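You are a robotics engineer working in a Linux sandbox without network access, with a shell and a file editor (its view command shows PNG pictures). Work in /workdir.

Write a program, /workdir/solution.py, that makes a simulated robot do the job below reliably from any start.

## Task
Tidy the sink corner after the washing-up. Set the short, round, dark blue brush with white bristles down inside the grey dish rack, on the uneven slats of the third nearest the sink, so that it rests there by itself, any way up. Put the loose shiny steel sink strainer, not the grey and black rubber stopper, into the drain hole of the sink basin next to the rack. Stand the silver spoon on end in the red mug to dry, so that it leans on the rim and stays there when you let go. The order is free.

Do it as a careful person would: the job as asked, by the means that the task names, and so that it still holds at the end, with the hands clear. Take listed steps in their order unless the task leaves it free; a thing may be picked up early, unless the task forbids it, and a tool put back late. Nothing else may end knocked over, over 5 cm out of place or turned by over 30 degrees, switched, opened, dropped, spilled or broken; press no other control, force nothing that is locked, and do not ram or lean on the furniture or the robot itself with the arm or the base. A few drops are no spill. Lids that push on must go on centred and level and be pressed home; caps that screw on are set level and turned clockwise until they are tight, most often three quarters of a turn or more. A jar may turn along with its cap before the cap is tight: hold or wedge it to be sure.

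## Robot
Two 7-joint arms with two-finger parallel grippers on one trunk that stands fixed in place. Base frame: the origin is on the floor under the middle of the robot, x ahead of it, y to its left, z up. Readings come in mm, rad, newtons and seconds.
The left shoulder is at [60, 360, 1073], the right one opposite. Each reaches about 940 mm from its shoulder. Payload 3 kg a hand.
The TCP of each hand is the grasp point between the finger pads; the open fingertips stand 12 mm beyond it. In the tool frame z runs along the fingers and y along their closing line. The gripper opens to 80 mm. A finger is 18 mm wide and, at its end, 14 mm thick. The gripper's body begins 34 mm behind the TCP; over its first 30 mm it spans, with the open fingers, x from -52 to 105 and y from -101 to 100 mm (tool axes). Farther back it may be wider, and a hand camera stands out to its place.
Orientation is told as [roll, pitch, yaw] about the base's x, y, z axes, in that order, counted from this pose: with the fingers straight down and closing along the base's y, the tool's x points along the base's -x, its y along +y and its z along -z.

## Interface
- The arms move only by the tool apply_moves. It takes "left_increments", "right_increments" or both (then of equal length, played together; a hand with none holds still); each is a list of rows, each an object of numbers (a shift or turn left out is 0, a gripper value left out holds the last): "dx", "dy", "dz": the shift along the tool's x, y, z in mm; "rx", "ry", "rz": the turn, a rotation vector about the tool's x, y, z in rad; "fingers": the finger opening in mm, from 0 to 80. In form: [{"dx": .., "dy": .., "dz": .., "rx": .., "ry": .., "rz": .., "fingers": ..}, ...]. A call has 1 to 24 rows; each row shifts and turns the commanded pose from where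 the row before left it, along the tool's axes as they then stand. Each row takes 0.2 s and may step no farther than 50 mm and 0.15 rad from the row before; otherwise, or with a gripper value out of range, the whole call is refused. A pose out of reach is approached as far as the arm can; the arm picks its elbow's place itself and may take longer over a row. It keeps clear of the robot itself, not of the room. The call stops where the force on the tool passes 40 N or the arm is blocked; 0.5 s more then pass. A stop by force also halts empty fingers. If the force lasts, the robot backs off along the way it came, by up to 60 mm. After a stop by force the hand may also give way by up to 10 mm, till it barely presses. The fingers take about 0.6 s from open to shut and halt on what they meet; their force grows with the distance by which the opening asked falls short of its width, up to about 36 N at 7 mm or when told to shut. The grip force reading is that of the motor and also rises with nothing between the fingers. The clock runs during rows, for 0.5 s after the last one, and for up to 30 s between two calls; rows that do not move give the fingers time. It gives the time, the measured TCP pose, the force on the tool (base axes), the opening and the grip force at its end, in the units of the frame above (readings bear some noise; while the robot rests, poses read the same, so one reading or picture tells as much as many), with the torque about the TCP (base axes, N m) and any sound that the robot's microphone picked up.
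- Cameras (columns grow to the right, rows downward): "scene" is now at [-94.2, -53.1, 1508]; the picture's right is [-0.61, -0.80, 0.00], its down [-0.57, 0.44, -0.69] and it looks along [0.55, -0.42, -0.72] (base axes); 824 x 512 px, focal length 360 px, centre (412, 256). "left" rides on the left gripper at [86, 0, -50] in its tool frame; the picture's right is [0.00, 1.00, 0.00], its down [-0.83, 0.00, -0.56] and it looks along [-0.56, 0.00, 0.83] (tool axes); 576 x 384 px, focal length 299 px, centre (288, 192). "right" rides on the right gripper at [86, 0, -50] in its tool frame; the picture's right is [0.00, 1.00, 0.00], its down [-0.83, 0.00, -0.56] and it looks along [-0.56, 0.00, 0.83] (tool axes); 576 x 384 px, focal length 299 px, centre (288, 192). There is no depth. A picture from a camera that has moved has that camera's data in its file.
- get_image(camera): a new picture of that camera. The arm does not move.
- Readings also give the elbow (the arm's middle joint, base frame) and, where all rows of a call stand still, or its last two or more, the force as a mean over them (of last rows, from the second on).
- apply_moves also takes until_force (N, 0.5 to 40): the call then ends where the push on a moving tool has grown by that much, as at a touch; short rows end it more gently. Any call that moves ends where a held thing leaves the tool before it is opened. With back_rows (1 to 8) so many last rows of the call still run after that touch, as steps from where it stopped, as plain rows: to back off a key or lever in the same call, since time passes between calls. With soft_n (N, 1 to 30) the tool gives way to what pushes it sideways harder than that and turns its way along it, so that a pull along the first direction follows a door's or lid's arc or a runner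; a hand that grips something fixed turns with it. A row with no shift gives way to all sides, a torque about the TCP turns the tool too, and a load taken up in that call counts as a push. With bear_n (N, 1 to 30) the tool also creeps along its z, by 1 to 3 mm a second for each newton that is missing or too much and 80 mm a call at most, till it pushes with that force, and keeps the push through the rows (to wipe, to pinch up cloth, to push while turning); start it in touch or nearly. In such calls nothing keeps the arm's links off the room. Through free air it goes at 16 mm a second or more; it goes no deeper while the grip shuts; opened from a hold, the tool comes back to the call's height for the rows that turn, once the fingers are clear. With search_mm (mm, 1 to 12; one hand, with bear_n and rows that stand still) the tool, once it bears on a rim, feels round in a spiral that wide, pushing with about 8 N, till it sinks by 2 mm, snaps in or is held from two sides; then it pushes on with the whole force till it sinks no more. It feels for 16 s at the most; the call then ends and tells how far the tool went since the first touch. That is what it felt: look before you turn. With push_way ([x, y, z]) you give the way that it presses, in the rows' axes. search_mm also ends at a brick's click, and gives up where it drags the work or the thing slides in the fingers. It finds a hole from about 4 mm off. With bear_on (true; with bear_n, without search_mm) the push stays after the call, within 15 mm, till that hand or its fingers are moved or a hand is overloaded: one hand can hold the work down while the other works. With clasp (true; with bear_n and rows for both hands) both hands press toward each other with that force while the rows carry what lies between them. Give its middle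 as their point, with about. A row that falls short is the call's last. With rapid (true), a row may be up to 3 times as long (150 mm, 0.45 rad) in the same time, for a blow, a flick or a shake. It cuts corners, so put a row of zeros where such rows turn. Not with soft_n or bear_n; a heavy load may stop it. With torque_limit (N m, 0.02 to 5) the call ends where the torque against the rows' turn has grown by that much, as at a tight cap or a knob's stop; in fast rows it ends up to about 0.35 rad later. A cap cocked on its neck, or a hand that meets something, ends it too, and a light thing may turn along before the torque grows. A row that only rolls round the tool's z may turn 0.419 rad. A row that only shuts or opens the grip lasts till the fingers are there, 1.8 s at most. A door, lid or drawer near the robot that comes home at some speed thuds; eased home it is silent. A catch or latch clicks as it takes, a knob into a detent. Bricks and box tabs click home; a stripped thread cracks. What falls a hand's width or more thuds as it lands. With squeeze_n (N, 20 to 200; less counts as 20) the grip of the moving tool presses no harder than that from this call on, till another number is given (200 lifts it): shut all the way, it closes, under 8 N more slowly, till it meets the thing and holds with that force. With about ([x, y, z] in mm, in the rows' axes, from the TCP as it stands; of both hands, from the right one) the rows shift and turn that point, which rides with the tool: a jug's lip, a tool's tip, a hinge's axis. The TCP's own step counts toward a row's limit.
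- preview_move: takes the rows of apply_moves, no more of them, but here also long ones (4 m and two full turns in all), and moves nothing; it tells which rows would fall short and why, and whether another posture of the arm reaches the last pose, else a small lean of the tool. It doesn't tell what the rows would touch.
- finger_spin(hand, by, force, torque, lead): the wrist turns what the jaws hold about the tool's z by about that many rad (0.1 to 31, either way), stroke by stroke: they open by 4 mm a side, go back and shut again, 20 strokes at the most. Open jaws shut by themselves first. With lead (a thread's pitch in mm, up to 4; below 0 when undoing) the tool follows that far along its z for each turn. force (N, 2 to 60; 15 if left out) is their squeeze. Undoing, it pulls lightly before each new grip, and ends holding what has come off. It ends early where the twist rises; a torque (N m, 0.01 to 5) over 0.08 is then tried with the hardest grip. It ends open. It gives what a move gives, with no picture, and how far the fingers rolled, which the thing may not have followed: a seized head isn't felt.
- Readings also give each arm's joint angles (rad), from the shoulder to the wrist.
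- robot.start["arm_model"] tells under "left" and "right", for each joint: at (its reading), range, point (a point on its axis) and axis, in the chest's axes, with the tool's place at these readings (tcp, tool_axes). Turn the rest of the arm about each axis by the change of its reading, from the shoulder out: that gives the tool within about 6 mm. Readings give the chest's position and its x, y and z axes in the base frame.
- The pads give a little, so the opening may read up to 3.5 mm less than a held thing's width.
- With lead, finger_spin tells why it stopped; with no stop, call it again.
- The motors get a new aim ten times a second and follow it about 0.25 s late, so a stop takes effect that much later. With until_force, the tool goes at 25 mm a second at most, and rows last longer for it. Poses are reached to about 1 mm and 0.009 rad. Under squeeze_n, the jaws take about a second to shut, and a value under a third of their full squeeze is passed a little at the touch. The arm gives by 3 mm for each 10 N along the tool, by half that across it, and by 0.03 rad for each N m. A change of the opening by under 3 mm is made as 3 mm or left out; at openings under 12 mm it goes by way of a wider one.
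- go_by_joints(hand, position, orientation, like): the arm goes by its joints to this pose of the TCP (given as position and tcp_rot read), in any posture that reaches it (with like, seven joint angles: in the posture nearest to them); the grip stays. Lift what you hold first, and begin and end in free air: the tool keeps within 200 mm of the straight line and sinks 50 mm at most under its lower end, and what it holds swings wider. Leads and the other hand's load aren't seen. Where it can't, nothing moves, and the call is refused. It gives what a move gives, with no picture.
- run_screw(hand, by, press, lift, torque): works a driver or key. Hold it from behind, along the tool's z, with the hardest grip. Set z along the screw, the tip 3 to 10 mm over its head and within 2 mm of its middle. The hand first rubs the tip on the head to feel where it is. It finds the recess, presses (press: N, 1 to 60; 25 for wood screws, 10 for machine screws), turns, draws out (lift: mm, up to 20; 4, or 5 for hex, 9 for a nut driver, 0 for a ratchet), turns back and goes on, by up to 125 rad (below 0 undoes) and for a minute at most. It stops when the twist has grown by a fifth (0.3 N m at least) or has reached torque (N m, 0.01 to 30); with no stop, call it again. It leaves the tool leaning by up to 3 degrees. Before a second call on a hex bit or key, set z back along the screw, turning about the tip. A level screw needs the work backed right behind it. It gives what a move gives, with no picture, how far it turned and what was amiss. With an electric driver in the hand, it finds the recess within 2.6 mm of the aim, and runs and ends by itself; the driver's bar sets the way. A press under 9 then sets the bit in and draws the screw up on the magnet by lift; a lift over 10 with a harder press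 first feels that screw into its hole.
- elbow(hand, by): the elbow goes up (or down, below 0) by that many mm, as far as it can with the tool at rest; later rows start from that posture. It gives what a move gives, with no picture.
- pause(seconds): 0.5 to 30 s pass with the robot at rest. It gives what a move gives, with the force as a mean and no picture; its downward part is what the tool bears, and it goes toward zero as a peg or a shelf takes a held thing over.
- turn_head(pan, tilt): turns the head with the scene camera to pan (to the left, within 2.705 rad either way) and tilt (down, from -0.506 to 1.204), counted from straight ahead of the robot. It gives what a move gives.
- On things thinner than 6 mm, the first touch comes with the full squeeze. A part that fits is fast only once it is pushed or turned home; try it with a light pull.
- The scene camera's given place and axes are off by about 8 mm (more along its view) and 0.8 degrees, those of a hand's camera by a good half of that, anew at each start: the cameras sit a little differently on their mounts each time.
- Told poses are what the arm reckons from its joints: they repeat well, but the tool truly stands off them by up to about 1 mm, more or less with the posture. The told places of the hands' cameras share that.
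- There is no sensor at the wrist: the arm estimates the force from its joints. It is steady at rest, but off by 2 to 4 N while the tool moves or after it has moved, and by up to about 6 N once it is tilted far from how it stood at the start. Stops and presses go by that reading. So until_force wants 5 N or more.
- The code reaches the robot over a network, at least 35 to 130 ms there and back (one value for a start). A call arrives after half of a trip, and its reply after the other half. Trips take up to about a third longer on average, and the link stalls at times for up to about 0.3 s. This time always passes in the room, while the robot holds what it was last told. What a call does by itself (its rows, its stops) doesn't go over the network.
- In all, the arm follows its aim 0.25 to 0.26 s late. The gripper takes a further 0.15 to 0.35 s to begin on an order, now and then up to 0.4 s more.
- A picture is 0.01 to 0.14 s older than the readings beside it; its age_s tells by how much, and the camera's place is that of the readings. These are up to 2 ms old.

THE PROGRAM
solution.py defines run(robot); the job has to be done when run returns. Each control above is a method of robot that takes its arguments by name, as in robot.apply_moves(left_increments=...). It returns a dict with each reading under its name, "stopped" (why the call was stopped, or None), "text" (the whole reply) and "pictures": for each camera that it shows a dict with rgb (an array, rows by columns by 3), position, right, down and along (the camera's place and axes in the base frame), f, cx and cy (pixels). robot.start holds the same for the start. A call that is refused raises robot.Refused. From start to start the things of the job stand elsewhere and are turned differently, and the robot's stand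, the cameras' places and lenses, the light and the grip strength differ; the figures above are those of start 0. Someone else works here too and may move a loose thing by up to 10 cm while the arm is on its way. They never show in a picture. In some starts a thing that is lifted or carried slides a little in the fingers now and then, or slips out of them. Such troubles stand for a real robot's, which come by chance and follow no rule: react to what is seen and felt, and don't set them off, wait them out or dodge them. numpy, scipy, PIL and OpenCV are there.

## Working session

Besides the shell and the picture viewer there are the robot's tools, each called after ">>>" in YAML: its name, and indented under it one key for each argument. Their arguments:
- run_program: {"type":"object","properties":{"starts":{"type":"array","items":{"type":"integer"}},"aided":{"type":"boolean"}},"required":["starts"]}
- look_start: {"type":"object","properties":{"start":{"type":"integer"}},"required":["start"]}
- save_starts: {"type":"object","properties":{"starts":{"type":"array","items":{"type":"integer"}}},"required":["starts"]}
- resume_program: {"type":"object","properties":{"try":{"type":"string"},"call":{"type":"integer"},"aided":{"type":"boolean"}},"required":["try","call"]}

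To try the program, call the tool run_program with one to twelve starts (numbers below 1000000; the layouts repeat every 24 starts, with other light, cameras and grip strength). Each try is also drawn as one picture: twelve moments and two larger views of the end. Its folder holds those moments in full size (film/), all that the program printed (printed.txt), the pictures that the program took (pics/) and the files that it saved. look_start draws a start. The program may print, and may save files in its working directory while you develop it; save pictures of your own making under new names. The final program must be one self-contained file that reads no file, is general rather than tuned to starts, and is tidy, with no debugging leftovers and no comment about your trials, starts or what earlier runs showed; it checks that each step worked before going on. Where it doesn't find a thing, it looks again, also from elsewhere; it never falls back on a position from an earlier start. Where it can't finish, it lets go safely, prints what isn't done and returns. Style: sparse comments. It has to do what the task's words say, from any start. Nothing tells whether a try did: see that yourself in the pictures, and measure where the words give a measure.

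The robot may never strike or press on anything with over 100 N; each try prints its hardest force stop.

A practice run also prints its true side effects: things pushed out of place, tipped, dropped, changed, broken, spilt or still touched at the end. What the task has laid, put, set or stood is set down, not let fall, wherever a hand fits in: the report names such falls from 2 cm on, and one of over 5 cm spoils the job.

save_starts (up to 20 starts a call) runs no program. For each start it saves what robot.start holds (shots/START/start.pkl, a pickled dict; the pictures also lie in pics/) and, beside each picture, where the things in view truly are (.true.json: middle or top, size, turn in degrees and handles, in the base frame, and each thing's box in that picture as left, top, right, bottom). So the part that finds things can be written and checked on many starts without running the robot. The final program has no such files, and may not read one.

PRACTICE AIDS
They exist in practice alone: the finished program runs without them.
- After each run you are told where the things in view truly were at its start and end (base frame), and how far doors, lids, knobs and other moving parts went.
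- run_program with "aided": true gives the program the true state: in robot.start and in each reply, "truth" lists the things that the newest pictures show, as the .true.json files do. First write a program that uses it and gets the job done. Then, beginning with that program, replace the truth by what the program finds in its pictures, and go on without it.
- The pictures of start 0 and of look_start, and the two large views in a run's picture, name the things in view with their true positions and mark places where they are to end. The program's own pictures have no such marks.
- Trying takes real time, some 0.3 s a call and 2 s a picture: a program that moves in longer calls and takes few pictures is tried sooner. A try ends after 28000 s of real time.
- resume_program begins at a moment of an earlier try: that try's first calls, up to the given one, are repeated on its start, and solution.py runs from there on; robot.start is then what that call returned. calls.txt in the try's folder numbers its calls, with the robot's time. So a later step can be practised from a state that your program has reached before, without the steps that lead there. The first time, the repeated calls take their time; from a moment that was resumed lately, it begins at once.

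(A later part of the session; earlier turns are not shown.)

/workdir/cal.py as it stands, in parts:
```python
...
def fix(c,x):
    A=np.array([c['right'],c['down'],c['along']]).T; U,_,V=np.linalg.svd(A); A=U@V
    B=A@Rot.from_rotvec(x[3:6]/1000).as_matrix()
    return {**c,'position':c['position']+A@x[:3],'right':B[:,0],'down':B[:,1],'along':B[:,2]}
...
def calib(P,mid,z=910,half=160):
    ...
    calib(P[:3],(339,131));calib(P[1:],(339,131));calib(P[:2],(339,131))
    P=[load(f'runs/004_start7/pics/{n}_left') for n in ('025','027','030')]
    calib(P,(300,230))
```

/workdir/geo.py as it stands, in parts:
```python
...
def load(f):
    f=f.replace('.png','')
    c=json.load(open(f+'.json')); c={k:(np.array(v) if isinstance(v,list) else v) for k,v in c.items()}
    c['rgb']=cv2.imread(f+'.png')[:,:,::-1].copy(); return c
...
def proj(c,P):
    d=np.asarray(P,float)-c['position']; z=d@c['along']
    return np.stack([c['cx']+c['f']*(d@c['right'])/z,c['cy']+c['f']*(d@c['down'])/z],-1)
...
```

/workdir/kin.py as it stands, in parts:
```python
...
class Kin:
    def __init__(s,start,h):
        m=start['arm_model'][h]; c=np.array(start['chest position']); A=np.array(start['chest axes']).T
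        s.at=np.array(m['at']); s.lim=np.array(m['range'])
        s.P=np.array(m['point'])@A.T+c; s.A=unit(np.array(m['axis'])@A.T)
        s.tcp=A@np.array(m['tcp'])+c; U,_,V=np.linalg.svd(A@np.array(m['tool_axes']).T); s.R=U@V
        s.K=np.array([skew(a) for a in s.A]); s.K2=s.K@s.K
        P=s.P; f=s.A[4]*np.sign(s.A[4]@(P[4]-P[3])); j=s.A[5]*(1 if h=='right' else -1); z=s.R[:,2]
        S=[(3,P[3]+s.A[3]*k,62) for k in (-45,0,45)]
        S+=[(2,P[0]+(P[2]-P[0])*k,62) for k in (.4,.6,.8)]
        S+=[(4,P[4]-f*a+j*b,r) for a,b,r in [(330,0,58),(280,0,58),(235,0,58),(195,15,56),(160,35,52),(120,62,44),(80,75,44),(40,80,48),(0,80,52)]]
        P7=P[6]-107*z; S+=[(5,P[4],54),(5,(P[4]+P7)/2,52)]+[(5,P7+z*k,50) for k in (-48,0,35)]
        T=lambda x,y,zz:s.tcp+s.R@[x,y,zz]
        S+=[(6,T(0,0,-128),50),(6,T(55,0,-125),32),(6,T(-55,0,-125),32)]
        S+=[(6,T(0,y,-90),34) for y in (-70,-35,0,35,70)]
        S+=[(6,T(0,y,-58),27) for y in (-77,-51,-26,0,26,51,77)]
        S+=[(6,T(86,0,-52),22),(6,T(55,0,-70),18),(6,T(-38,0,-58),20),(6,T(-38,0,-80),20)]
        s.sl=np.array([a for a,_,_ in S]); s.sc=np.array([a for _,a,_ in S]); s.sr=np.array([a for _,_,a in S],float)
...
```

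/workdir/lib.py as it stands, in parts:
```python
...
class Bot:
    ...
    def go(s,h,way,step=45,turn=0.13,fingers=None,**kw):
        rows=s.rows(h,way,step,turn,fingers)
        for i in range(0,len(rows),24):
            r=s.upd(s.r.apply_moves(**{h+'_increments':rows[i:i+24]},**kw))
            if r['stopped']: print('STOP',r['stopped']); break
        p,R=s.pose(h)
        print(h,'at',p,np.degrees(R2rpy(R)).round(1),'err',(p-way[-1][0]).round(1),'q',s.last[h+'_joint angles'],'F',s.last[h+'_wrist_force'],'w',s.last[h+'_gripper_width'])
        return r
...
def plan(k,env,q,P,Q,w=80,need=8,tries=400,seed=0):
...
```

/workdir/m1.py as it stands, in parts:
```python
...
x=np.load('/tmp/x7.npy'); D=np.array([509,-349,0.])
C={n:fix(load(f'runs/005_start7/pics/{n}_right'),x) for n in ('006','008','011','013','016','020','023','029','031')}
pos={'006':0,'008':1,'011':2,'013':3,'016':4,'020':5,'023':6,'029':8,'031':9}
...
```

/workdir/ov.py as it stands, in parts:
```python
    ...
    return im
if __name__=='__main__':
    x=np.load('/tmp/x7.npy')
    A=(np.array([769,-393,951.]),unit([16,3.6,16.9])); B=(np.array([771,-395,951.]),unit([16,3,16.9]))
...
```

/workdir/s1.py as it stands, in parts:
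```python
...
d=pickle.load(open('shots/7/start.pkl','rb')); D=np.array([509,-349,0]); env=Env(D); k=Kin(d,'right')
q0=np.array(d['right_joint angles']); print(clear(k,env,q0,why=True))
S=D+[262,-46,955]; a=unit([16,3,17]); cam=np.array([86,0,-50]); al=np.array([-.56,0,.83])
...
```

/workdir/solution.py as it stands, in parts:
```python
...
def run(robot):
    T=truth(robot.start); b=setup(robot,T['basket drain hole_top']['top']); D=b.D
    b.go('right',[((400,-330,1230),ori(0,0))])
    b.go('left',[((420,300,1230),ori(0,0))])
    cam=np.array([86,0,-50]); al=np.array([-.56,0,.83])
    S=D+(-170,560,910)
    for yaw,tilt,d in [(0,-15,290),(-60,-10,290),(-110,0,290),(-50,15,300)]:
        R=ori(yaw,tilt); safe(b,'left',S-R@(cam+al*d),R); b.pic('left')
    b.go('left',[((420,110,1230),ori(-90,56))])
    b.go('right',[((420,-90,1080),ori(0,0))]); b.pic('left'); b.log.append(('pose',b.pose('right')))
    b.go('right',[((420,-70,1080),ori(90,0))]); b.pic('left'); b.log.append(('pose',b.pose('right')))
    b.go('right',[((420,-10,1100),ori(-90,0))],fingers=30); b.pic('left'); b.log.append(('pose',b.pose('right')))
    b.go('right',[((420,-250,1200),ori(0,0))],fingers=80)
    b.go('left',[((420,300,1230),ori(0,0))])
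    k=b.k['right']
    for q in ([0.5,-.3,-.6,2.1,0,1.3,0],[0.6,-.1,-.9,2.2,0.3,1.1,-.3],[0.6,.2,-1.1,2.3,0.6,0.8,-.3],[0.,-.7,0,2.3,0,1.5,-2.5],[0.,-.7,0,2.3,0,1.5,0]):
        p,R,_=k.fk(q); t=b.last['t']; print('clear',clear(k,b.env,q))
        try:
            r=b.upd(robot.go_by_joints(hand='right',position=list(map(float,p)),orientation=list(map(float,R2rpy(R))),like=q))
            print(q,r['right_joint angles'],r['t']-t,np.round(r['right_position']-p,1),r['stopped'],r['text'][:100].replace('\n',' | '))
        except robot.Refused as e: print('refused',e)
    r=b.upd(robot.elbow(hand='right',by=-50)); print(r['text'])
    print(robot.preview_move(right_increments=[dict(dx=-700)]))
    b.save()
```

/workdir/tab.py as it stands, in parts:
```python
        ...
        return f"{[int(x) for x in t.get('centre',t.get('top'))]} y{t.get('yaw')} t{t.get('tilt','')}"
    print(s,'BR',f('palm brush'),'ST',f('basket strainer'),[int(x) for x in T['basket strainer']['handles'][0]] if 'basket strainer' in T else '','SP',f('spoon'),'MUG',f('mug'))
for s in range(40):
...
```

View /tmp/a.png

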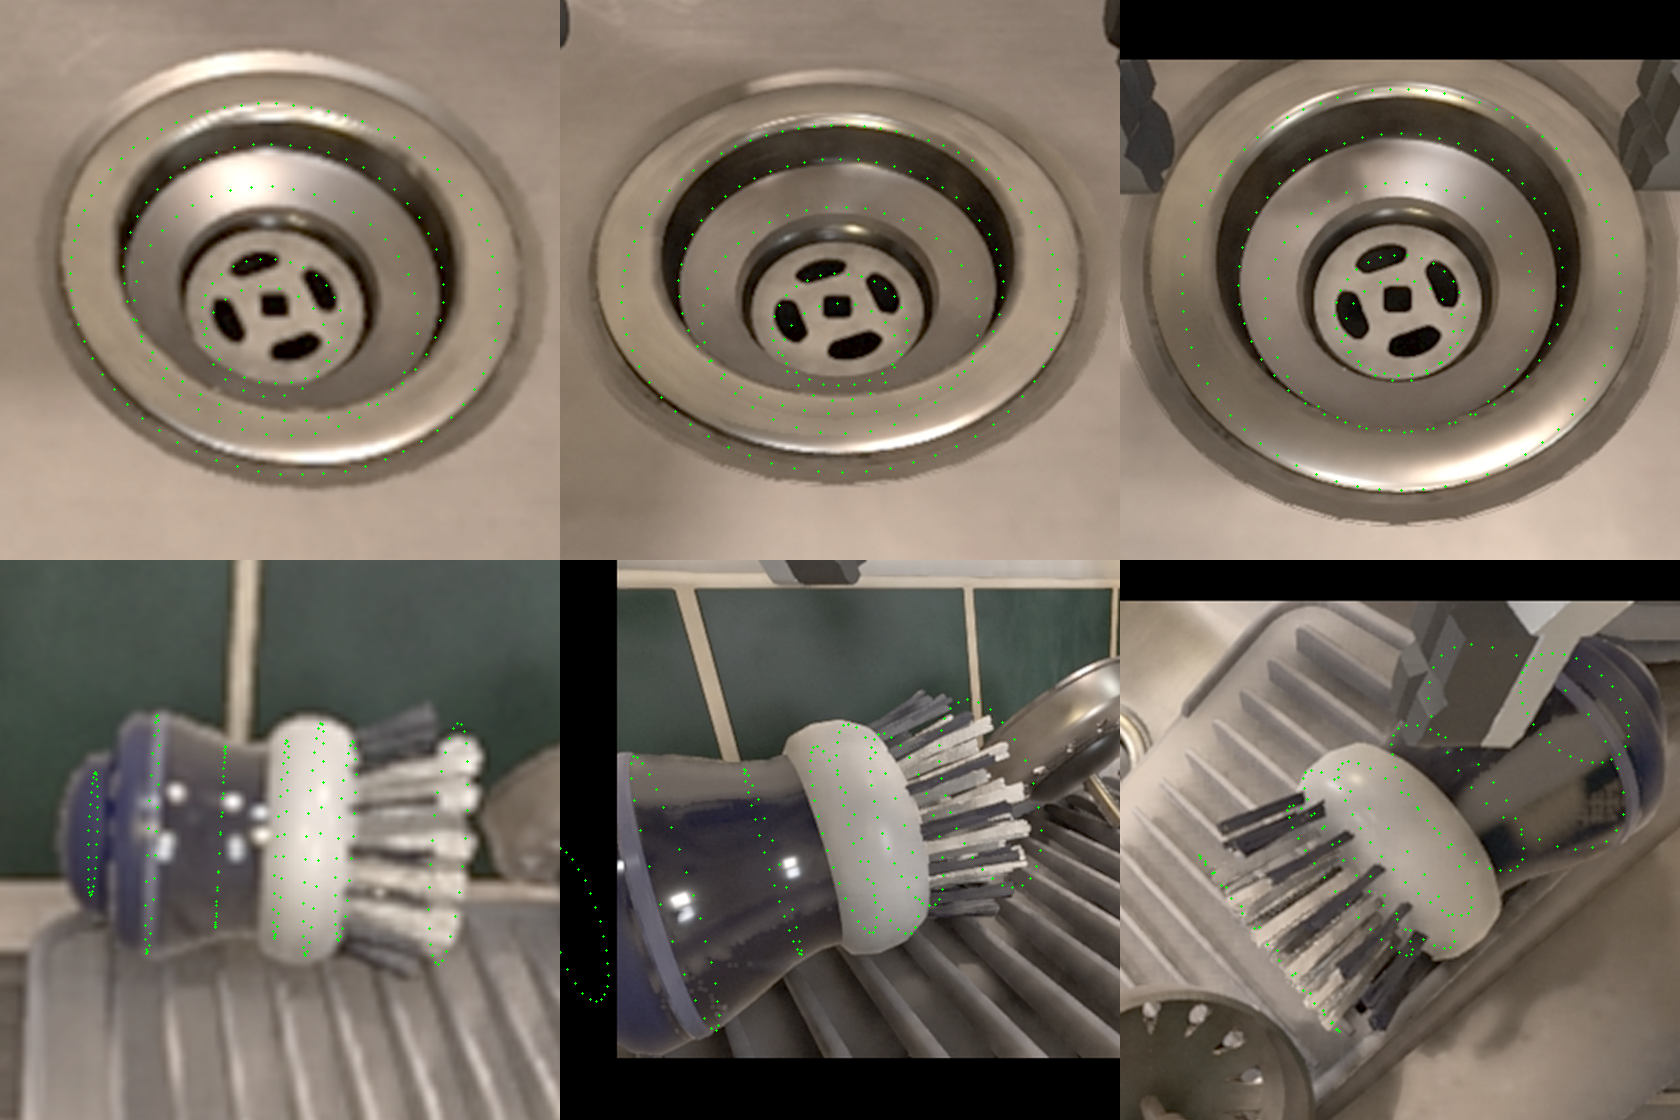

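```bash
cd /workdir; cat > m2.py <<'E'
from ov import *
import pickle
x=np.load('/tmp/x7.npy'); D=np.array([509,-349,0.])
c=fix(load('runs/005_start7/pics/006_right'),x)
for X,Y in [(300,348),(500,348)]: print('edge',onz(c,576-X,384-Y,910)-D)
Lx=calib([load(f'runs/004_start7/pics/{n}_left') for n in ('025','027','030')],(300,230))
L={n:fix(load(f'runs/004_start7/pics/{n}_left'),Lx) for n in ('025','027','030','032','035')}
# spoon, in its own frame
S=np.array([286,234,910.]); a=np.array([np.cos(np.radians(-23)),np.sin(np.radians(-23)),0]); b=np.cross([0,0,1],a)
def view(c,u,v,ur,vr,s=.15,o=S):
    U,V=np.meshgrid(np.arange(*ur,s),np.arange(vr[1],vr[0],-s)); uv=(proj(c,o+U[...,None]*u+V[...,None]*v)-.5).astype(np.float32)
    im=cv2.remap(c['rgb'][:,:,::-1],uv[...,0],uv[...,1],cv2.INTER_CUBIC)
    for t in range(ur[0],ur[1],10): j=int((t-ur[0])/s); cv2.line(im,(j,0),(j,999),(0,150,0),1); cv2.putText(im,str(t),(j,10),0,.4,(0,0,255))
    for t in range(vr[0],vr[1],10): j=int((vr[1]-t)/s); cv2.line(im,(0,j),(1999,j),(0,150,0),1); cv2.putText(im,str(t),(0,j),0,.4,(0,0,255))
    return im
R={n:fix(load(f'runs/005_start7/pics/{n}_right'),x) for n in ('006','008','011','013')}
cv2.imwrite('/tmp/a.png',np.vstack([view(R['006'],a,b,(-110,110),(-30,30),o=S+[0,0,10]),view(L['027'],a,b,(-110,110),(-30,30),o=S+[0,0,10]),view(L['030'],a,np.array([0,0,1.]),(-110,110),(-10,30)),view(R['011'],a,np.array([0,0,1.]),(-110,110),(-10,30))]))
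def o(n,X,Y):
    i={'032':11,'035':12}[n]; return (L[n],576-(X-576*(i%3))-.5,384-(Y-384*(i//3))-.5)
c0=load('shots/0/pics/000_left')
print('handle corner',tri([o('032',1592,1273),o('035',345,1833)])[0]-D,'rim corner',tri([o('032',1620,1313),o('035',345,1863)])[0]-D)
print('wire foot',onz(*o('032',1455,1479),941)-D,onz(*o('032',1313,1432),941)-D)
for z in (980,990,1000): print('wire top',onz(*o('032',1445,1405),z)-D)
print('slat corner',onz(*o('032',1597,1372),941)-D,onz(*o('032',1337,1321),941)-D)
print('handle back',onz(*o('032',1318,1245),1040)-D,'rim back',onz(*o('032',1330,1273),1010)-D)
E
python3 m2.py
```

```text
edge [-293.54318872  473.34247913  910.        ]
edge [-294.44083857  329.43406742  910.        ]
[(0, 1, 53), (0, 2, 44), (1, 2, 44)] med res 3.84 0.13 [-5.5400e+00  5.0000e-01 -1.9700e+00 -1.1100e+00  5.1500e+00  1.5300e+00
  9.0884e+02]
handle corner [ -29.5  342.  1046.7] rim corner [-59.8 265.6 989.2]
wire foot [ 50.72091632 460.21410668 941.        ] [171.37800687 460.49281432 941.        ]
wire top [ 68.13983619 431.31392572 980.        ]
wire top [ 65.16701248 440.02853285 990.        ]
wire top [  62.19418877  448.74313998 1000.        ]
slat corner [-49.50818153 305.2701272  941.        ] [257.01593715 307.60499739 941.        ]
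handle back [ 252.96077231  312.77051592 1040.        ] rim back [ 244.62020351  314.07339234 1010.        ]
```

View /tmp/a.png

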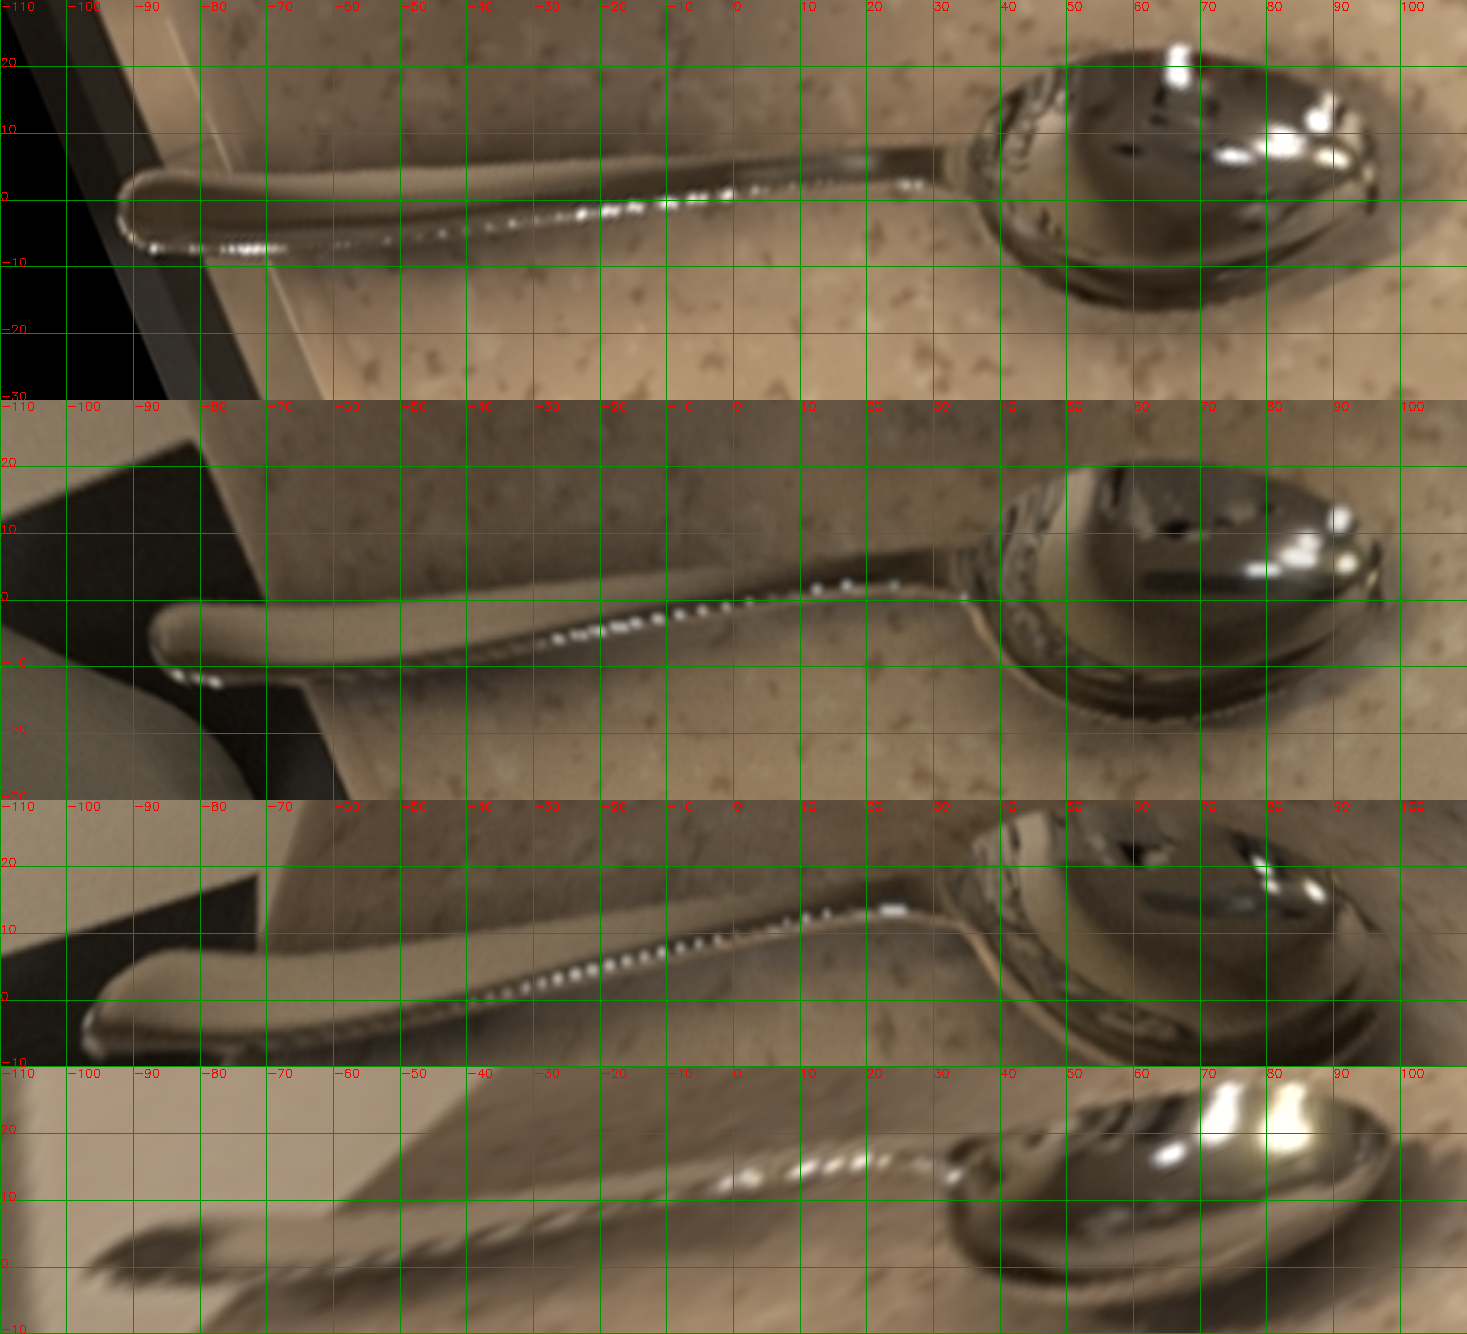

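```bash
mkdir -p /workdir/src; cd /workdir/src; cat > a_motion.py <<'E'
"""Tidy the sink corner: brush into the rack, strainer into the drain, spoon into the mug."""
import itertools
from collections import namedtuple

import cv2
import numpy as np
from scipy.optimize import least_squares, minimize
from scipy.spatial.transform import Rotation

UP = np.array([0.0, 0.0, 1.0])
TOOL_DOWN = np.diag([-1.0, 1.0, -1.0])
CAMERA_AT = np.array([86.0, 0.0, -50.0])
CAMERA_ALONG = np.array([-0.56, 0.0, 0.83])

# Heights of the kitchen's surfaces in mm.
COUNTER_Z = 910.0
DECK_Z = 914.0
MAT_Z = 929.0
SLATS_Z = 941.0
BASIN_Z = 753.0
MUG_RIM_Z = 1005.0
MUG_FLOOR_Z = 917.0

rng = np.random.default_rng(1)


class Trouble(Exception):
    """A step did not go as planned."""


# ---------------------------------------------------------------- geometry

def unit(v):
    v = np.asarray(v, float)
    return v / np.maximum(np.linalg.norm(v, axis=-1, keepdims=True), 1e-9)


def dot(a, b):
    return np.sum(a * b, axis=-1)


def flat(v):
    return np.asarray(v, float) * [1, 1, 0]


def angle(a, b):
    return np.degrees(np.arccos(np.clip(dot(unit(a), unit(b)), -1, 1)))


def heading(yaw, tilt=90.0):
    """Unit vector that leans from the vertical by tilt toward yaw (degrees)."""
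    yaw, tilt = np.broadcast_arrays(np.radians(yaw), np.radians(tilt))
    return np.stack([np.sin(tilt) * np.cos(yaw), np.sin(tilt) * np.sin(yaw), np.cos(tilt)], -1)


def turn(axis, degrees):
    vector = unit(axis) * np.radians(degrees)[..., None]
    return Rotation.from_rotvec(vector).as_matrix()


def apply(matrix, v):
    return np.einsum("...ij,...j->...i", matrix, v)


def across(v, axis):
    """Unit vector along the part of v that is square to axis."""
    return unit(v - dot(v, axis)[..., None] * axis)


def tool_frame(along, closing):
    along = unit(along)
    closing = across(closing, along)
    return np.stack([np.cross(closing, along), closing, np.broadcast_to(along, closing.shape)], -1)


def aim(a, b):
    """Smallest rotation that takes direction a to direction b."""
    return turn(np.cross(a, b) + [1e-9, 0, 0], angle(a, b))


def box_gap(points, low, high, rounding=0.0):
    low, high = np.array(low, np.float32), np.array(high, np.float32)
    d = [np.abs(c - (a + b) / 2) - ((b - a) / 2 - rounding) for c, a, b in zip(points, low, high)]
    outside = np.sqrt(sum(np.maximum(c, 0) ** 2 for c in d))
    return outside + np.minimum(np.maximum(np.maximum(d[0], d[1]), d[2]), 0) - rounding


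def rod_gap(points, a, b, radius):
    a = np.array(a, np.float32)
    d = np.array(b, np.float32) - a
    rel = [c - o for c, o in zip(points, a)]
    t = np.clip(sum(c * k for c, k in zip(rel, d)) / max(float(d @ d), 1e-6), 0, 1)
    return np.sqrt(sum((c - t * k) ** 2 for c, k in zip(rel, d))) - radius


class Room:
    """Obstacles; the fixed ones are measured from the middle of the drain."""

    def __init__(self, drain):
        self.drain = flat(drain)
        self.rack = self.drain + [105, 461, 0]
        self.spout = 135.0
        self.things = {}

    def tap(self, spout=None):
        out = heading(self.spout if spout is None else spout)
        foot = self.drain + [243, -189, 0]
        arc = [foot + out * 112 * (1 - np.cos(t)) + UP * (1224 + 112 * np.sin(t))
               for t in np.linspace(0, 2.95, 7)]
        line = [foot + UP * 925, foot + UP * 1060] + arc + [foot + out * 245 + UP * 1108]
        return list(zip(line, line[1:], [25] + [15] * 7 + [19]))

    def gap(self, points, ignore=()):
        """Distance from each point to the nearest obstacle."""
        world = np.moveaxis(points, -1, 0).astype(np.float32)
        p = [c - np.float32(o) for c, o in zip(world, self.drain)]
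        hollow = -box_gap(p, (-194, -174, BASIN_Z), (182, 188, 2000), 50)
        above = p[2] - np.where(p[1] < 255, DECK_Z, COUNTER_Z).astype(np.float32)
        gaps = [np.where(hollow > 0, np.hypot(hollow, np.maximum(above, 0)), above),
                343 - p[0],
                box_gap(p, (145, -520, 905), (310, 115, 922)),
                box_gap(p, (175, -520, 905), (305, 102, MAT_Z)),
                box_gap(p, (188, 128, 860), (278, 218, 949), 30),
                box_gap(p, (120, -700, 900), (345, -220, 1020)),
                box_gap(p, (-300, -2000, 900), (345, -650, 1160))]
        r = [c - np.float32(o) for c, o in zip(world, self.rack)]
        inside = box_gap(r, (-150, -160, SLATS_Z), (146, 165, 2000))
        gaps += [np.maximum(box_gap(r, (-168, -195, 900), (170, 225, 1008)), -inside),
                 box_gap(r, (-58, -5, 900), (70, 170, 985)),
                 box_gap(r, (-135, -224, 998), (150, -190, 1016)),
                 box_gap(r, (160, -200, 900), (240, -40, 1048))]
        rods = self.tap() + [rod for name, own in self.things.items() if name not in ignore for rod in own]
        least = gaps[0]
        for gap in gaps[1:] + [rod_gap(world, *rod) for rod in rods]:
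            least = np.minimum(least, gap)
        return least

    def over_top(self, points):
        """How far inside the counter's edges each point is."""
        p = points - self.drain
        return np.minimum(np.minimum(p[..., 0] + 294, 900 - p[..., 1]), p[..., 1] + 240)


# ---------------------------------------------------------------- arms

HAND_BALLS = np.array(
    [(0, y, -52, 19) for y in np.linspace(-82, 82, 9)]
    + [(0, y, -88, 22) for y in np.linspace(-76, 76, 6)]
    + [(x, y, -43, 10) for x in (-8, 8) for y in (-90, 90)]
    + [(88, 0, -66, 21), (55, 0, -84, 13), (-39, 0, -57, 20), (-39, 0, -72, 20),
       (0, -72, -124, 24), (0, 72, -124, 24), (0, 0, -126, 48), (0, 0, -165, 52),
       (0, 0, -207, 54), (0, 0, -252, 56)], float)
FINGER_BALLS = np.array([(-4, 7, 4, 7), (4, 7, 4, 7), (0, 8, -7, 9), (0, 17, -24, 10)], float)
FOREARM_BALLS = [(330, 0, 62), (280, 0, 62), (235, 0, 62), (195, 15, 60), (160, 35, 56),
                 (120, 58, 50), (80, 70, 52), (40, 78, 54), (0, 80, 56), (0, 0, 58)]


class Arm:
    """Kinematics of one arm and a cover of balls round it, for many postures at once."""

    def __init__(self, start, side):
        model = start["arm_model"][side]
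        chest, axes = np.array(start["chest position"]), np.array(start["chest axes"])
        self.side = side
        self.zero = np.array(model["at"])
        self.low, self.high = np.array(model["range"]).T
        self.points = np.array(model["point"]) @ axes + chest
        self.axes = unit(np.array(model["axis"]) @ axes)
        self.tcp = np.array(model["tcp"]) @ axes + chest
        self.rot = Rotation.from_matrix((np.array(model["tool_axes"]) @ axes).T).as_matrix()
        self.skew = np.cross(np.eye(3), self.axes[:, None])
        self.shoulder, _, upper, elbow, wrist = self.points[:5]
        back = self.axes[4] * np.sign(self.axes[4] @ (elbow - wrist))
        inward = self.axes[5] * (1 if side == "right" else -1)
        balls = [(2, self.shoulder + (upper - self.shoulder) * k, 66) for k in (0.55, 0.8)]
        balls += [(3, elbow + self.axes[3] * k, 66) for k in (-45, 45)]
        balls += [(4, wrist + back * a + inward * b, r) for a, b, r in FOREARM_BALLS]
        balls += [(5, (wrist + self.tcp - 215 * self.rot[:, 2]) / 2, 58)]
        self.links, self.centres, self.radii = map(np.array, zip(*balls))
        self.load = np.zeros((0, 4))

    def frames(self, q):
        d = (q - self.zero)[:, :, None, None]
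        turns = np.eye(3) + np.sin(d) * self.skew + (1 - np.cos(d)) * (self.skew @ self.skew)
        shifts = self.points - apply(turns, self.points)
        for i in range(1, 7):
            shifts[:, i] = shifts[:, i - 1] + apply(turns[:, i - 1], shifts[:, i])
            turns[:, i] = turns[:, i - 1] @ turns[:, i]
        return turns, shifts, apply(turns[:, 6], self.tcp) + shifts[:, 6], turns[:, 6] @ self.rot

    def tool(self, q):
        return [v[0] for v in self.frames(q[None])[2:]]

    def solve(self, p, rot, q, steps):
        """Least-motion inverse kinematics, as the robot's own follows a row."""
        for step in range(steps + 1):
            turns, shifts, at, now = self.frames(q)
            error = np.hstack([(p - at) / 1000, Rotation.from_matrix(rot @ now.swapaxes(1, 2)).as_rotvec()])
            if step == steps:
                return q, np.abs(error * [1, 1, 1, 0.2, 0.2, 0.2]).max(1) < 6e-4
            axes = apply(turns, self.axes)
            levers = at[:, None] - apply(turns, self.points) - shifts
            jac = np.concatenate([np.cross(axes, levers) / 1000, axes], 2)
            dq = (jac @ np.linalg.solve(jac.swapaxes(1, 2) @ jac + 1e-4 * np.eye(6), error[..., None]))[..., 0]
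            dq *= np.minimum(1, 0.5 / np.maximum(np.abs(dq).max(1, keepdims=True), 1e-9))
            q = np.clip(q + dq, self.low, self.high)

    def balls(self, q, width, loaded=True):
        """Centres and radii: the links, then the hand, the fingers and the load."""
        turns, shifts, at, rot = self.frames(q)
        finger = FINGER_BALLS + [0, width / 2, 0, 0]
        own = np.vstack([HAND_BALLS, finger, finger * [1, -1, 1, 1], self.load[:None if loaded else 0]])
        links = apply(turns[:, self.links], self.centres) + shifts[:, self.links]
        hand = at[:, None] + own[:, :3] @ rot.swapaxes(1, 2)
        return np.concatenate([links, hand], 1), np.r_[self.radii, own[:, 3]]

    def strain(self, q):
        """Cost of coming near the joints' stops or the stretched arm."""
        room = np.minimum(q - self.low, self.high - q)
        return (np.maximum(0.22 - room, 0) ** 2).sum(1) * 500 + np.maximum(0.85 - q[:, 3], 0) ** 2 * 150

    def postures(self, p):
        """Random postures that point toward p."""
        n = len(p)
        q = rng.uniform([-0.5, -0.9, -1.5, 1.0, -1.2, 0.3, -3.2], [0.5, 1.1, 1.5, 2.7, 1.2, 2.0, 1.7], (n, 7))
        way = p - self.shoulder
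        q[:, 0] += np.arctan2(way[:, 1], way[:, 0]) * np.sign(self.axes[0, 2]) - 0.7 * q[:, 2]
        return np.clip(q, self.low, self.high)


Plan = namedtuple("Plan", "arm x poses q cost gap")
N_LINKS = len(FOREARM_BALLS) + 5
FINGERS = slice(N_LINKS + len(HAND_BALLS), N_LINKS + len(HAND_BALLS) + 2 * len(FINGER_BALLS))


class Body:
    """Plans and makes the robot's moves."""

    def __init__(self, robot):
        self.robot = robot
        self.state = dict(robot.start)
        self.arms = {side: Arm(robot.start, side) for side in ("right", "left")}
        self.room = None

    def call(self, control, **arguments):
        try:
            reply = getattr(self.robot, control)(**arguments)
        except self.robot.Refused as refusal:
            raise Trouble(f"{control} was refused: {refusal}") from None
        self.state.update(reply)
        return reply

    def joints(self, arm):
        return np.array(self.state[f"{arm.side}_joint angles"])

    def width(self, arm):
        return self.state[f"{arm.side}_gripper_width"]

    def pose(self, arm):
        rot = Rotation.from_euler("xyz", self.state[f"{arm.side}_tcp_rot"]).as_matrix() @ TOOL_DOWN
        return np.array(self.state[f"{arm.side}_position"]), rot

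    def other(self, arm):
        return self.arms["left" if arm.side == "right" else "right"]

    def gaps(self, arm, q, width, ignore=(), loaded=True):
        """Free room round each of the arm's balls, and their centres."""
        centres, radii = arm.balls(q, width, loaded)
        gaps = self.room.gap(centres, ignore) - radii
        points = np.moveaxis(centres, -1, 0).astype(np.float32)
        own = rod_gap(points[:, :, 8:], arm.shoulder - 400 * UP, arm.shoulder + 30 * UP, 105)
        gaps[:, 8:] = np.minimum(gaps[:, 8:], own - radii[8:])
        gaps = np.minimum(gaps, rod_gap(points, (-130, 0, 700), (-130, 0, 1520), 110) - radii)
        other = self.other(arm)
        theirs, sizes = other.balls(self.joints(other)[None], 80)
        near = [0, 2, 3, 5, 8, 10, 12, 13, N_LINKS + 1, N_LINKS + 7, FINGERS.start - 3, FINGERS.start - 1]
        theirs = np.vstack([theirs[0, near], other.shoulder, other.shoulder - 150 * UP])
        for centre, size in zip(theirs, np.r_[np.maximum(sizes[near], 60), 90, 90]):
            gaps = np.minimum(gaps, rod_gap(points, centre, centre, size + 30) - radii)
        return gaps, centres

    def choose(self, arm, bounds, build, width, ignore=(), margin=12.0, touch=0.0, effort=5, stay=0.6):
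        """Search build's parameters and the arm's posture for the best chain of poses.

        build(x) gives positions, rotations and a cost; the chain runs from the pose that
        matters out into free air. touch is how much nearer than the hand the fingers may come.
        """
        low, high = np.array(bounds, float).T
        here = self.joints(arm)
        x = rng.uniform(low, high, (700, len(low)))
        q, best = None, None
        for step in range(effort):
            p, rot, cost = build(x)
            if q is None:
                q = arm.postures(p[:, 0])
                q[::3] = here
            q, ok = arm.solve(p[:, 0], rot[:, 0], q, 8 if step else 18)
            keep = np.flatnonzero(ok & np.isfinite(cost))
            if not len(keep):
                return best
            x, q, p, rot, cost = x[keep], q[keep], p[keep], rot[keep], cost[keep]
            outer, least = q, np.full(len(q), np.inf)
            for k in range(p.shape[1]):
                if k:
                    before = outer
                    outer, ok = arm.solve(p[:, k], rot[:, k], outer, 3)
                    cost = cost + 500 * ~ok + 60 * np.maximum(np.abs(outer - before).max(1) - 0.35, 0)
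                last = k == p.shape[1] - 1
                gaps = self.gaps(arm, outer, width, () if last else ignore, loaded=last)[0]
                if not last:
                    gaps[:, FINGERS] += touch
                gap = gaps.min(1)
                least = np.minimum(least, gap)
                cost = cost + arm.strain(outer) / p.shape[1]
            cost = cost + 20 * np.maximum(1 - least / margin, 0) ** 2 + 0.3 * np.maximum(25 - gap, 0)
            cost = cost + stay * np.linalg.norm((outer - here) * [1, 1, 1, 1, 1, 1, 0.5], axis=1)
            order = np.argsort(cost)[:24]
            i = order[0]
            if least[i] > 0 and cost[i] < 300 and (best is None or cost[i] < best.cost):
                best = Plan(arm, x[i], list(zip(p[i], rot[i])), outer[i], cost[i], least[i])
            parents = order[(rng.random(220) ** 2 * len(order)).astype(int)]
            spread = 0.72 ** step * rng.random((220, 1))
            x = np.clip(x[parents] + rng.normal(size=(220, len(low))) * (high - low) * 0.2 * spread, low, high)
            q = np.clip(q[parents] + rng.normal(size=(220, 7)) * 0.5 * spread, arm.low, arm.high)
        return best

    def route(self, arm, goal, width):
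        """Joint-space path with two corners that keeps clear and keeps a load low over the counter."""
        start = self.joints(arm)
        t = np.linspace(0, 1, 14)[1:, None]

        def rate(corners):
            n = len(corners)
            ends = np.concatenate([np.tile(start, (n, 1, 1)), corners, np.tile(goal, (n, 1, 1))], 1)
            legs = np.diff(ends, axis=1)
            q = (ends[:, :-1, None] + legs[:, :, None] * t).reshape(-1, 7)
            gaps, centres = self.gaps(arm, q, width)
            gap = gaps.min(1).reshape(n, -1)
            centres = centres.reshape(n, gap.shape[1], -1, 3)
            hops = np.linalg.norm(np.diff(centres[:, :, N_LINKS:FINGERS.start:4], axis=1), axis=-1).max(-1)
            hops = np.pad(hops, ((0, 0), (1, 0)), "edge")
            cost = 3 * np.abs(legs).max(2).sum(1) + hops.sum(1) / 150
            cost += (np.maximum(35 + hops / 4 - gap, 0) ** 2 * (hops + 3)).sum(1) / 2500
            if len(arm.load):
                load = centres[:, :, FINGERS.stop:].mean(2)
                risk = np.maximum(110 - self.room.over_top(load), 0) + np.maximum(load[..., 2] - 1080, 0)
                cost += (risk * hops).sum(1) / 2500
            least = (gap - hops / 8).min(1)
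            return cost + 6 * np.maximum(4 - least, 0), least

        straight = start + (goal - start) * np.array([[1 / 3], [2 / 3]])
        cost, least = rate(straight[None])
        if least[0] > 25 and not len(arm.load):
            return [goal]
        low, high = arm.low + 0.15, arm.high - 0.15
        for wide in (0.35, 0.6, 0.9):
            pool = np.clip(straight + rng.normal(size=(90, 2, 7)) * wide * rng.random((90, 1, 1)), low, high)
            pool[0] = straight
            for step in range(9):
                cost, least = rate(pool)
                order = np.argsort(cost)[:6]
                corners, free = pool[order[0]], least[order[0]]
                noise = rng.normal(size=(40, 2, 7)) * wide * 0.8 ** step * rng.random((40, 1, 1))
                pool = np.clip(pool[order[rng.integers(0, 6, 40)]] + noise, low, high)
                pool[0] = corners
            if free > 0:
                return [*corners, goal]
        raise Trouble(f"no clear way for the {arm.side} arm")

    def travel(self, arm, goal):
        """Go to a posture through free air."""
        for corner in self.route(arm, goal, self.width(arm)):
            start = self.joints(arm)
            hops = int(np.abs((corner - start) * [1, 1, 1, 1, 0.7, 0.7, 0.4]).max() / 0.6) + 1
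            for k in range(1, hops + 1):
                q = start + (corner - start) * k / hops
                p, rot = arm.tool(q)
                rpy = Rotation.from_matrix(rot @ TOOL_DOWN).as_euler("xyz")
                reply = self.call("go_by_joints", hand=arm.side, position=p.tolist(),
                                  orientation=rpy.tolist(), like=q.tolist())
                if reply["stopped"]:
                    raise Trouble(reply["stopped"])

    def move(self, arm, poses, step=30.0, touch=None):
        """Straight moves through the poses; with touch, tells whether that force ended them."""
        p, rot = self.pose(arm)
        rows = []
        for goal, goal_rot in poses:
            spin = Rotation.from_matrix(rot.T @ goal_rot).as_rotvec()
            n = int(max(np.linalg.norm(goal - p) / step, np.linalg.norm(spin) / min(step / 250, 0.14))) + 1
            for _ in range(n):
                rows.append(dict(zip(("dx", "dy", "dz", "rx", "ry", "rz"),
                                     (np.r_[rot.T @ (goal - p), spin] / n).tolist())))
                rot = rot @ Rotation.from_rotvec(spin / n).as_matrix()
            p = goal
        options = {"until_force": touch} if touch else {}
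        for first in range(0, len(rows), 24):
            reply = self.call("apply_moves", **{f"{arm.side}_increments": rows[first:first + 24]}, **options)
            if reply["stopped"]:
                if touch:
                    return True
                raise Trouble(reply["stopped"])
        return False

    def shift(self, arm, by, **options):
        p, rot = self.pose(arm)
        return self.move(arm, [(p + by, rot)], **options)

    def grip(self, arm, width, **options):
        rows = [{"fingers": float(np.clip(width, 0, 80))}, {}, {}]
        self.call("apply_moves", **{f"{arm.side}_increments": rows}, **options)
        return self.width(arm)

    def approach(self, plan):
        """Go to the free end of a plan's chain."""
        self.travel(plan.arm, plan.q)
E
cat > ../dev.py <<'E'
import sys,pickle,time
sys.path.insert(0,'/workdir/src')
exec(open('/workdir/src/a_motion.py').read())
def truth(r): return {t['name']+('' if 'centre' in t else '_top'):t for t in r['truth']}
def chain(p,rot,first,second,lengths=(10,28,28,28)):
    a,b,c,d=lengths
    P=np.stack([p,p+a*first,p+b*first,p+b*first+c*second,p+b*first+(c+d)*second],1)
    return P,np.repeat(rot[:,None],5,1)
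def brush_grasp(b,arm,C,a):
    top=across(UP,a)
    def build(x):
        roll,lean,flip,skew,short,lift=x.T[:6]
        back=apply(turn(a,roll),top); closing=np.cross(a,back)*np.sign(flip)[:,None]
        along=-apply(turn(np.cross(a,back),lean),back)
        rot=turn(back,skew)@tool_frame(along,closing)
        p=C-13*a+back*short[:,None]
        first=across(-rot[:,:,2]+UP*lift[:,None],rot[:,:,1])
        P,R=chain(p,rot,first,unit(first+x[:,6:]),(15,40,25,25))
        return P,R,(lean/18)**2+(skew/6)**2+(short/3)**2
    return b.choose(arm,[(-50,50),(-50,50),(-1,1),(-15,15),(0,6),(0,1),(-1,1),(-1,1),(-.5,1)],build,72,ignore=['brush'],touch=9,effort=9)
def knob_grasp(b,arm,C,a,easy=50,most=80):
    u=across(UP+[1e-3,0,0],a)
    def build(x):
        beta,round_,flip,lift=x.T[:4]
        side=apply(turn(a,round_),u); closing=np.cross(a,side)
        back=apply(turn(closing,beta),a)
        rot=tool_frame(-back,closing*np.sign(flip)[:,None])
        p=C+23.5*a+back*2+np.cross(back,closing)*-2*np.sin(np.radians(beta))[:,None]
        first=unit(back+a*lift[:,None])
        P,R=chain(p,rot,first,unit(first+x[:,4:]))
        return P,R,(np.maximum(beta-easy,0)/5)**2+beta/20
    return b.choose(arm,[(0,most),(-180,180),(-1,1),(0,.5),(-1,1),(-1,1),(-.5,1)],build,32,ignore=['strainer'],touch=9,effort=12,margin=10)
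if __name__=='__main__':
    class Fake: pass
    f=Fake(); f.start=pickle.load(open('/workdir/shots/7/start.pkl','rb')); b=Body(f); arm=b.arms['right']
    b.state['left_joint angles']=[0.157, -0.834, -0.452, 2.384, -0.326, 1.539, -0.15]
    b.state['right_joint angles']=[0.086, -0.9, 0.026, 2.5, 0.017, 1.538, 0.105]
    for D in [(509,-349),(509,-599),(559,-199),(559,-549),(609,-349),(659,-299),(659,-399)]:
        b.room=Room([*D,0]); D=b.room.drain
        S=D+[262,-46,951]; sa=unit([16,3,16.9]); B=D+[258,47.5,958]; ba=unit([-.1,-1,0])
        b.room.things={'strainer':[(S+10*sa,S+10*sa,40)],'brush':[(B-25*ba,B+15*ba,31)]}
        t=time.time(); p=brush_grasp(b,arm,B,ba)
        print(D,'brush',p and (p.x[:6].round(1),p.q.round(2),round(p.cost,1),round(p.gap,1)),round(time.time()-t,1))
        del b.room.things['brush']
        t=time.time(); p=knob_grasp(b,arm,S,sa)
        print(D,'knob ',p and (p.x[:4].round(1),p.q.round(2),round(p.cost,1),round(p.gap,1)),round(time.time()-t,1))
        t=time.time()
        try: print(len(b.route(arm,p.q,32)),round(time.time()-t,1))
        except Exception as e: print(e)
E
cd ..; OMP_NUM_THREADS=1 python3 dev.py
```

```text
[ 509. -349.    0.] brush (array([25.6,  4.6,  0.4,  0. ,  2.8,  0.5]), array([ 0.64,  0.35, -0.52,  1.88, -0.05,  0.55, -1.23]), np.float64(2.2), np.float64(11.1)) 0.5
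[ 509. -349.    0.] knob  (array([ 47.8, -13.2,  -0.7,   0.3]), array([ 0.8 ,  0.78, -1.08,  1.45,  0.57,  1.2 , -0.32]), np.float64(3.9), np.float64(10.0)) 0.5
3 0.3
[ 509. -599.    0.] brush (array([24.8, -1. , -0.7,  0.1,  1.1,  0.7]), array([-0.02,  0.33, -0.22,  1.86,  0.27,  0.54,  1.25]), np.float64(1.7), np.float64(10.2)) 0.4
[ 509. -599.    0.] knob  (array([ 45.6, -21.8,  -0.4,   0. ]), array([-0.13,  0.56, -0.21,  1.44, -0.15,  1.04, -0.14]), np.float64(3.4), np.float64(10.0)) 0.5
1 0.0
[ 559. -199.    0.] brush (array([25. , -0.7, -0.1, -0.7,  1.6,  0.4]), array([ 1.12,  0.9 , -1.12,  1.45,  0.82,  0.87,  1.63]), np.float64(2.3), np.float64(10.6)) 0.4
[ 559. -199.    0.] knob  (array([ 49.7, -24.2,  -0.7,   0.5]), array([ 0.81,  0.99, -0.97,  1.06,  0.46,  1.33,  0.16]), np.float64(4.1), np.float64(10.1)) 0.5
3 0.2
[ 559. -549.    0.] brush (array([25. , -1.1, -1. ,  0.8,  1.5,  0.4]), array([-0.13,  0.45, -0.02,  1.68,  0.08,  0.58,  1.46]), np.float64(1.8), np.float64(10.5)) 0.4
[ 559. -549.    0.] knob  (array([ 45.6, -26.2,  -0.5,   0. ]), array([-0.23,  0.72,  0.06,  1.13, -0.37,  1.22,  0.07]), np.float64(3.6), np.float64(9.9)) 0.5
3 0.2
[ 609. -349.    0.] brush (array([24.9, -1.4,  1. ,  0.6,  1.2,  0.3]), array([ 0.87,  0.75, -0.95,  1.57,  0.76,  0.74, -1.77]), np.float64(2.2), np.float64(10.3)) 0.4
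[ 609. -349.    0.] knob  (array([ 54.8, -30.5,  -0.5,   0.4]), array([ 0.45,  0.97, -0.75,  0.92,  0.21,  1.21,  0.13]), np.float64(5.5), np.float64(17.7)) 0.5
3 0.2
[ 659. -299.    0.] brush (array([25.5,  6.8,  0.1,  0.4,  2.5,  0.2]), array([ 0.67,  0.84, -0.74,  1.29,  0.38,  0.79, -1.43]), np.float64(2.7), np.float64(10.6)) 0.4
[ 659. -299.    0.] knob  (array([ 73. , -40.3,  -0.5,   0.1]), array([ 0.78,  1.46, -1.54,  0.94,  0.9 ,  1.06,  0.18]), np.float64(29.3), np.float64(8.9)) 0.4
3 0.2
[ 659. -399.    0.] brush (array([24.9, -0.4, -0.3, -0.9,  1.3,  0.1]), array([ 0.3 ,  0.7 , -0.31,  1.33,  0.19,  0.71,  1.66]), np.float64(2.0), np.float64(10.3)) 0.4
[ 659. -399.    0.] knob  (array([ 69.8, -41.9,  -0.5,   0.2]), array([ 0.51,  0.94, -0.76,  1.21, -0.09,  0.77,  0.41]), np.float64(23.1), np.float64(9.1)) 0.4
3 0.2
```

```bash
cd /workdir; cat > m3.py <<'E'
from ov import *
from scipy.ndimage import map_coordinates,maximum_filter
x=np.load('/tmp/x7.npy'); D=np.array([508.8,-349,0.])
E=[fix(load(f'runs/004_start7/pics/{n}_right'),x) for n in ('005','007','009','014')]
G=[cv2.GaussianBlur(np.log(c['rgb'].mean(2)+15).astype(np.float32),(0,0),.8) for c in E]
rs=np.arange(10,70,.5); hs=np.arange(700,770,.5); t=np.linspace(0,2*np.pi,90)
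Rr,H,T=np.meshgrid(rs,hs,t,indexing='ij'); S=0
for c,g in zip(E,G):
    f=lambda dr:map_coordinates(g,(proj(c,D+np.stack([(Rr+dr)*np.cos(T),(Rr+dr)*np.sin(T),H],-1))-.5)[...,::-1].transpose(3,0,1,2),order=1)
    S=S+np.clip(f(.5)-f(-.5),-.15,.15).mean(2)
A=np.abs(S); pk=np.argwhere((A==maximum_filter(A,7))&(A>.1))
for i,j in pk: print(rs[i],hs[j],round(S[i,j],2))
im=np.clip(128+S.T[::-1]*400,0,255).astype(np.uint8); cv2.imwrite('/tmp/a.png',cv2.resize(im,None,fx=4,fy=4))
# rack wires: sweep lines in the start pictures of many starts
import json
ys=np.arange(215,310,1.); zs=np.arange(975,1060,1.); S=0;S2=0; xs=np.arange(-90,-30,1.)
for s in range(40):
  T=json.load(open(f'shots/{s}/pics/000_right.true.json'))['things']; Dd=[t['top'] for t in T if 'drain' in t['name']][0]; Dd=np.array([*Dd[:2],0])
  for cam in ('left','right','scene'):
    c=load(f'shots/{s}/pics/000_{cam}'); r=c['rgb'].astype(np.float32); g=(r[...,0]-r[...,2])/(r.sum(2)+30); g=cv2.GaussianBlur(g,(0,0),.8)-cv2.GaussianBlur(g,(0,0),4)
    Y,Z,X=np.meshgrid(ys,zs,np.arange(20,200,10.),indexing='ij')
    S=S+map_coordinates(g,(proj(c,Dd+np.stack([X,Y,Z],-1))-.5)[...,::-1].transpose(3,0,1,2),order=1).mean(2)
    X,Z,Y=np.meshgrid(xs,zs,np.arange(300,620,10.),indexing='ij')
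    S2=S2+map_coordinates(g,(proj(c,Dd+np.stack([X,Y,Z],-1))-.5)[...,::-1].transpose(3,0,1,2),order=1).mean(2)
for A,v in((S,ys),(S2,xs)):
    for i,j in np.argwhere((A==maximum_filter(A,9))&(A>.4*A.max())): print('wire',v[i],zs[j],round(A[i,j],2))
E
python3 m3.py
```

```text
10.0 742.0 0.17
10.0 751.0 -0.14
10.0 762.5 0.12
11.5 713.0 0.14
11.5 728.0 -0.42
12.5 759.0 0.16
14.0 757.0 0.16
17.0 753.0 0.19
17.5 728.0 0.37
18.0 738.5 -0.19
18.5 713.5 -0.14
22.5 768.0 -0.1
24.0 729.0 -0.58
24.5 742.0 0.26
26.5 731.5 0.39
26.5 763.5 -0.15
27.5 737.5 0.38
29.5 760.0 -0.16
36.0 765.5 0.14
37.0 716.0 0.22
38.5 748.5 -0.34
40.5 745.0 -0.36
43.0 704.5 0.18
43.5 756.5 0.57
46.0 700.0 0.16
47.5 707.5 0.15
57.0 758.5 -0.37
57.5 741.0 0.17
59.5 759.5 0.21
60.0 735.0 0.14
63.0 735.5 0.14
63.5 757.0 0.27
64.0 730.0 0.14
64.0 761.0 0.26
wire 244.0 1013.0 0.87
wire 258.0 975.0 0.36
wire 258.0 998.0 0.59
wire 264.0 982.0 0.54
wire 266.0 989.0 0.63
wire 269.0 1041.0 0.49
wire 271.0 997.0 0.44
wire 275.0 1053.0 0.46
wire 283.0 1011.0 0.36
wire 288.0 1023.0 0.35
wire -64.0 1000.0 0.45
wire -54.0 991.0 0.67
```

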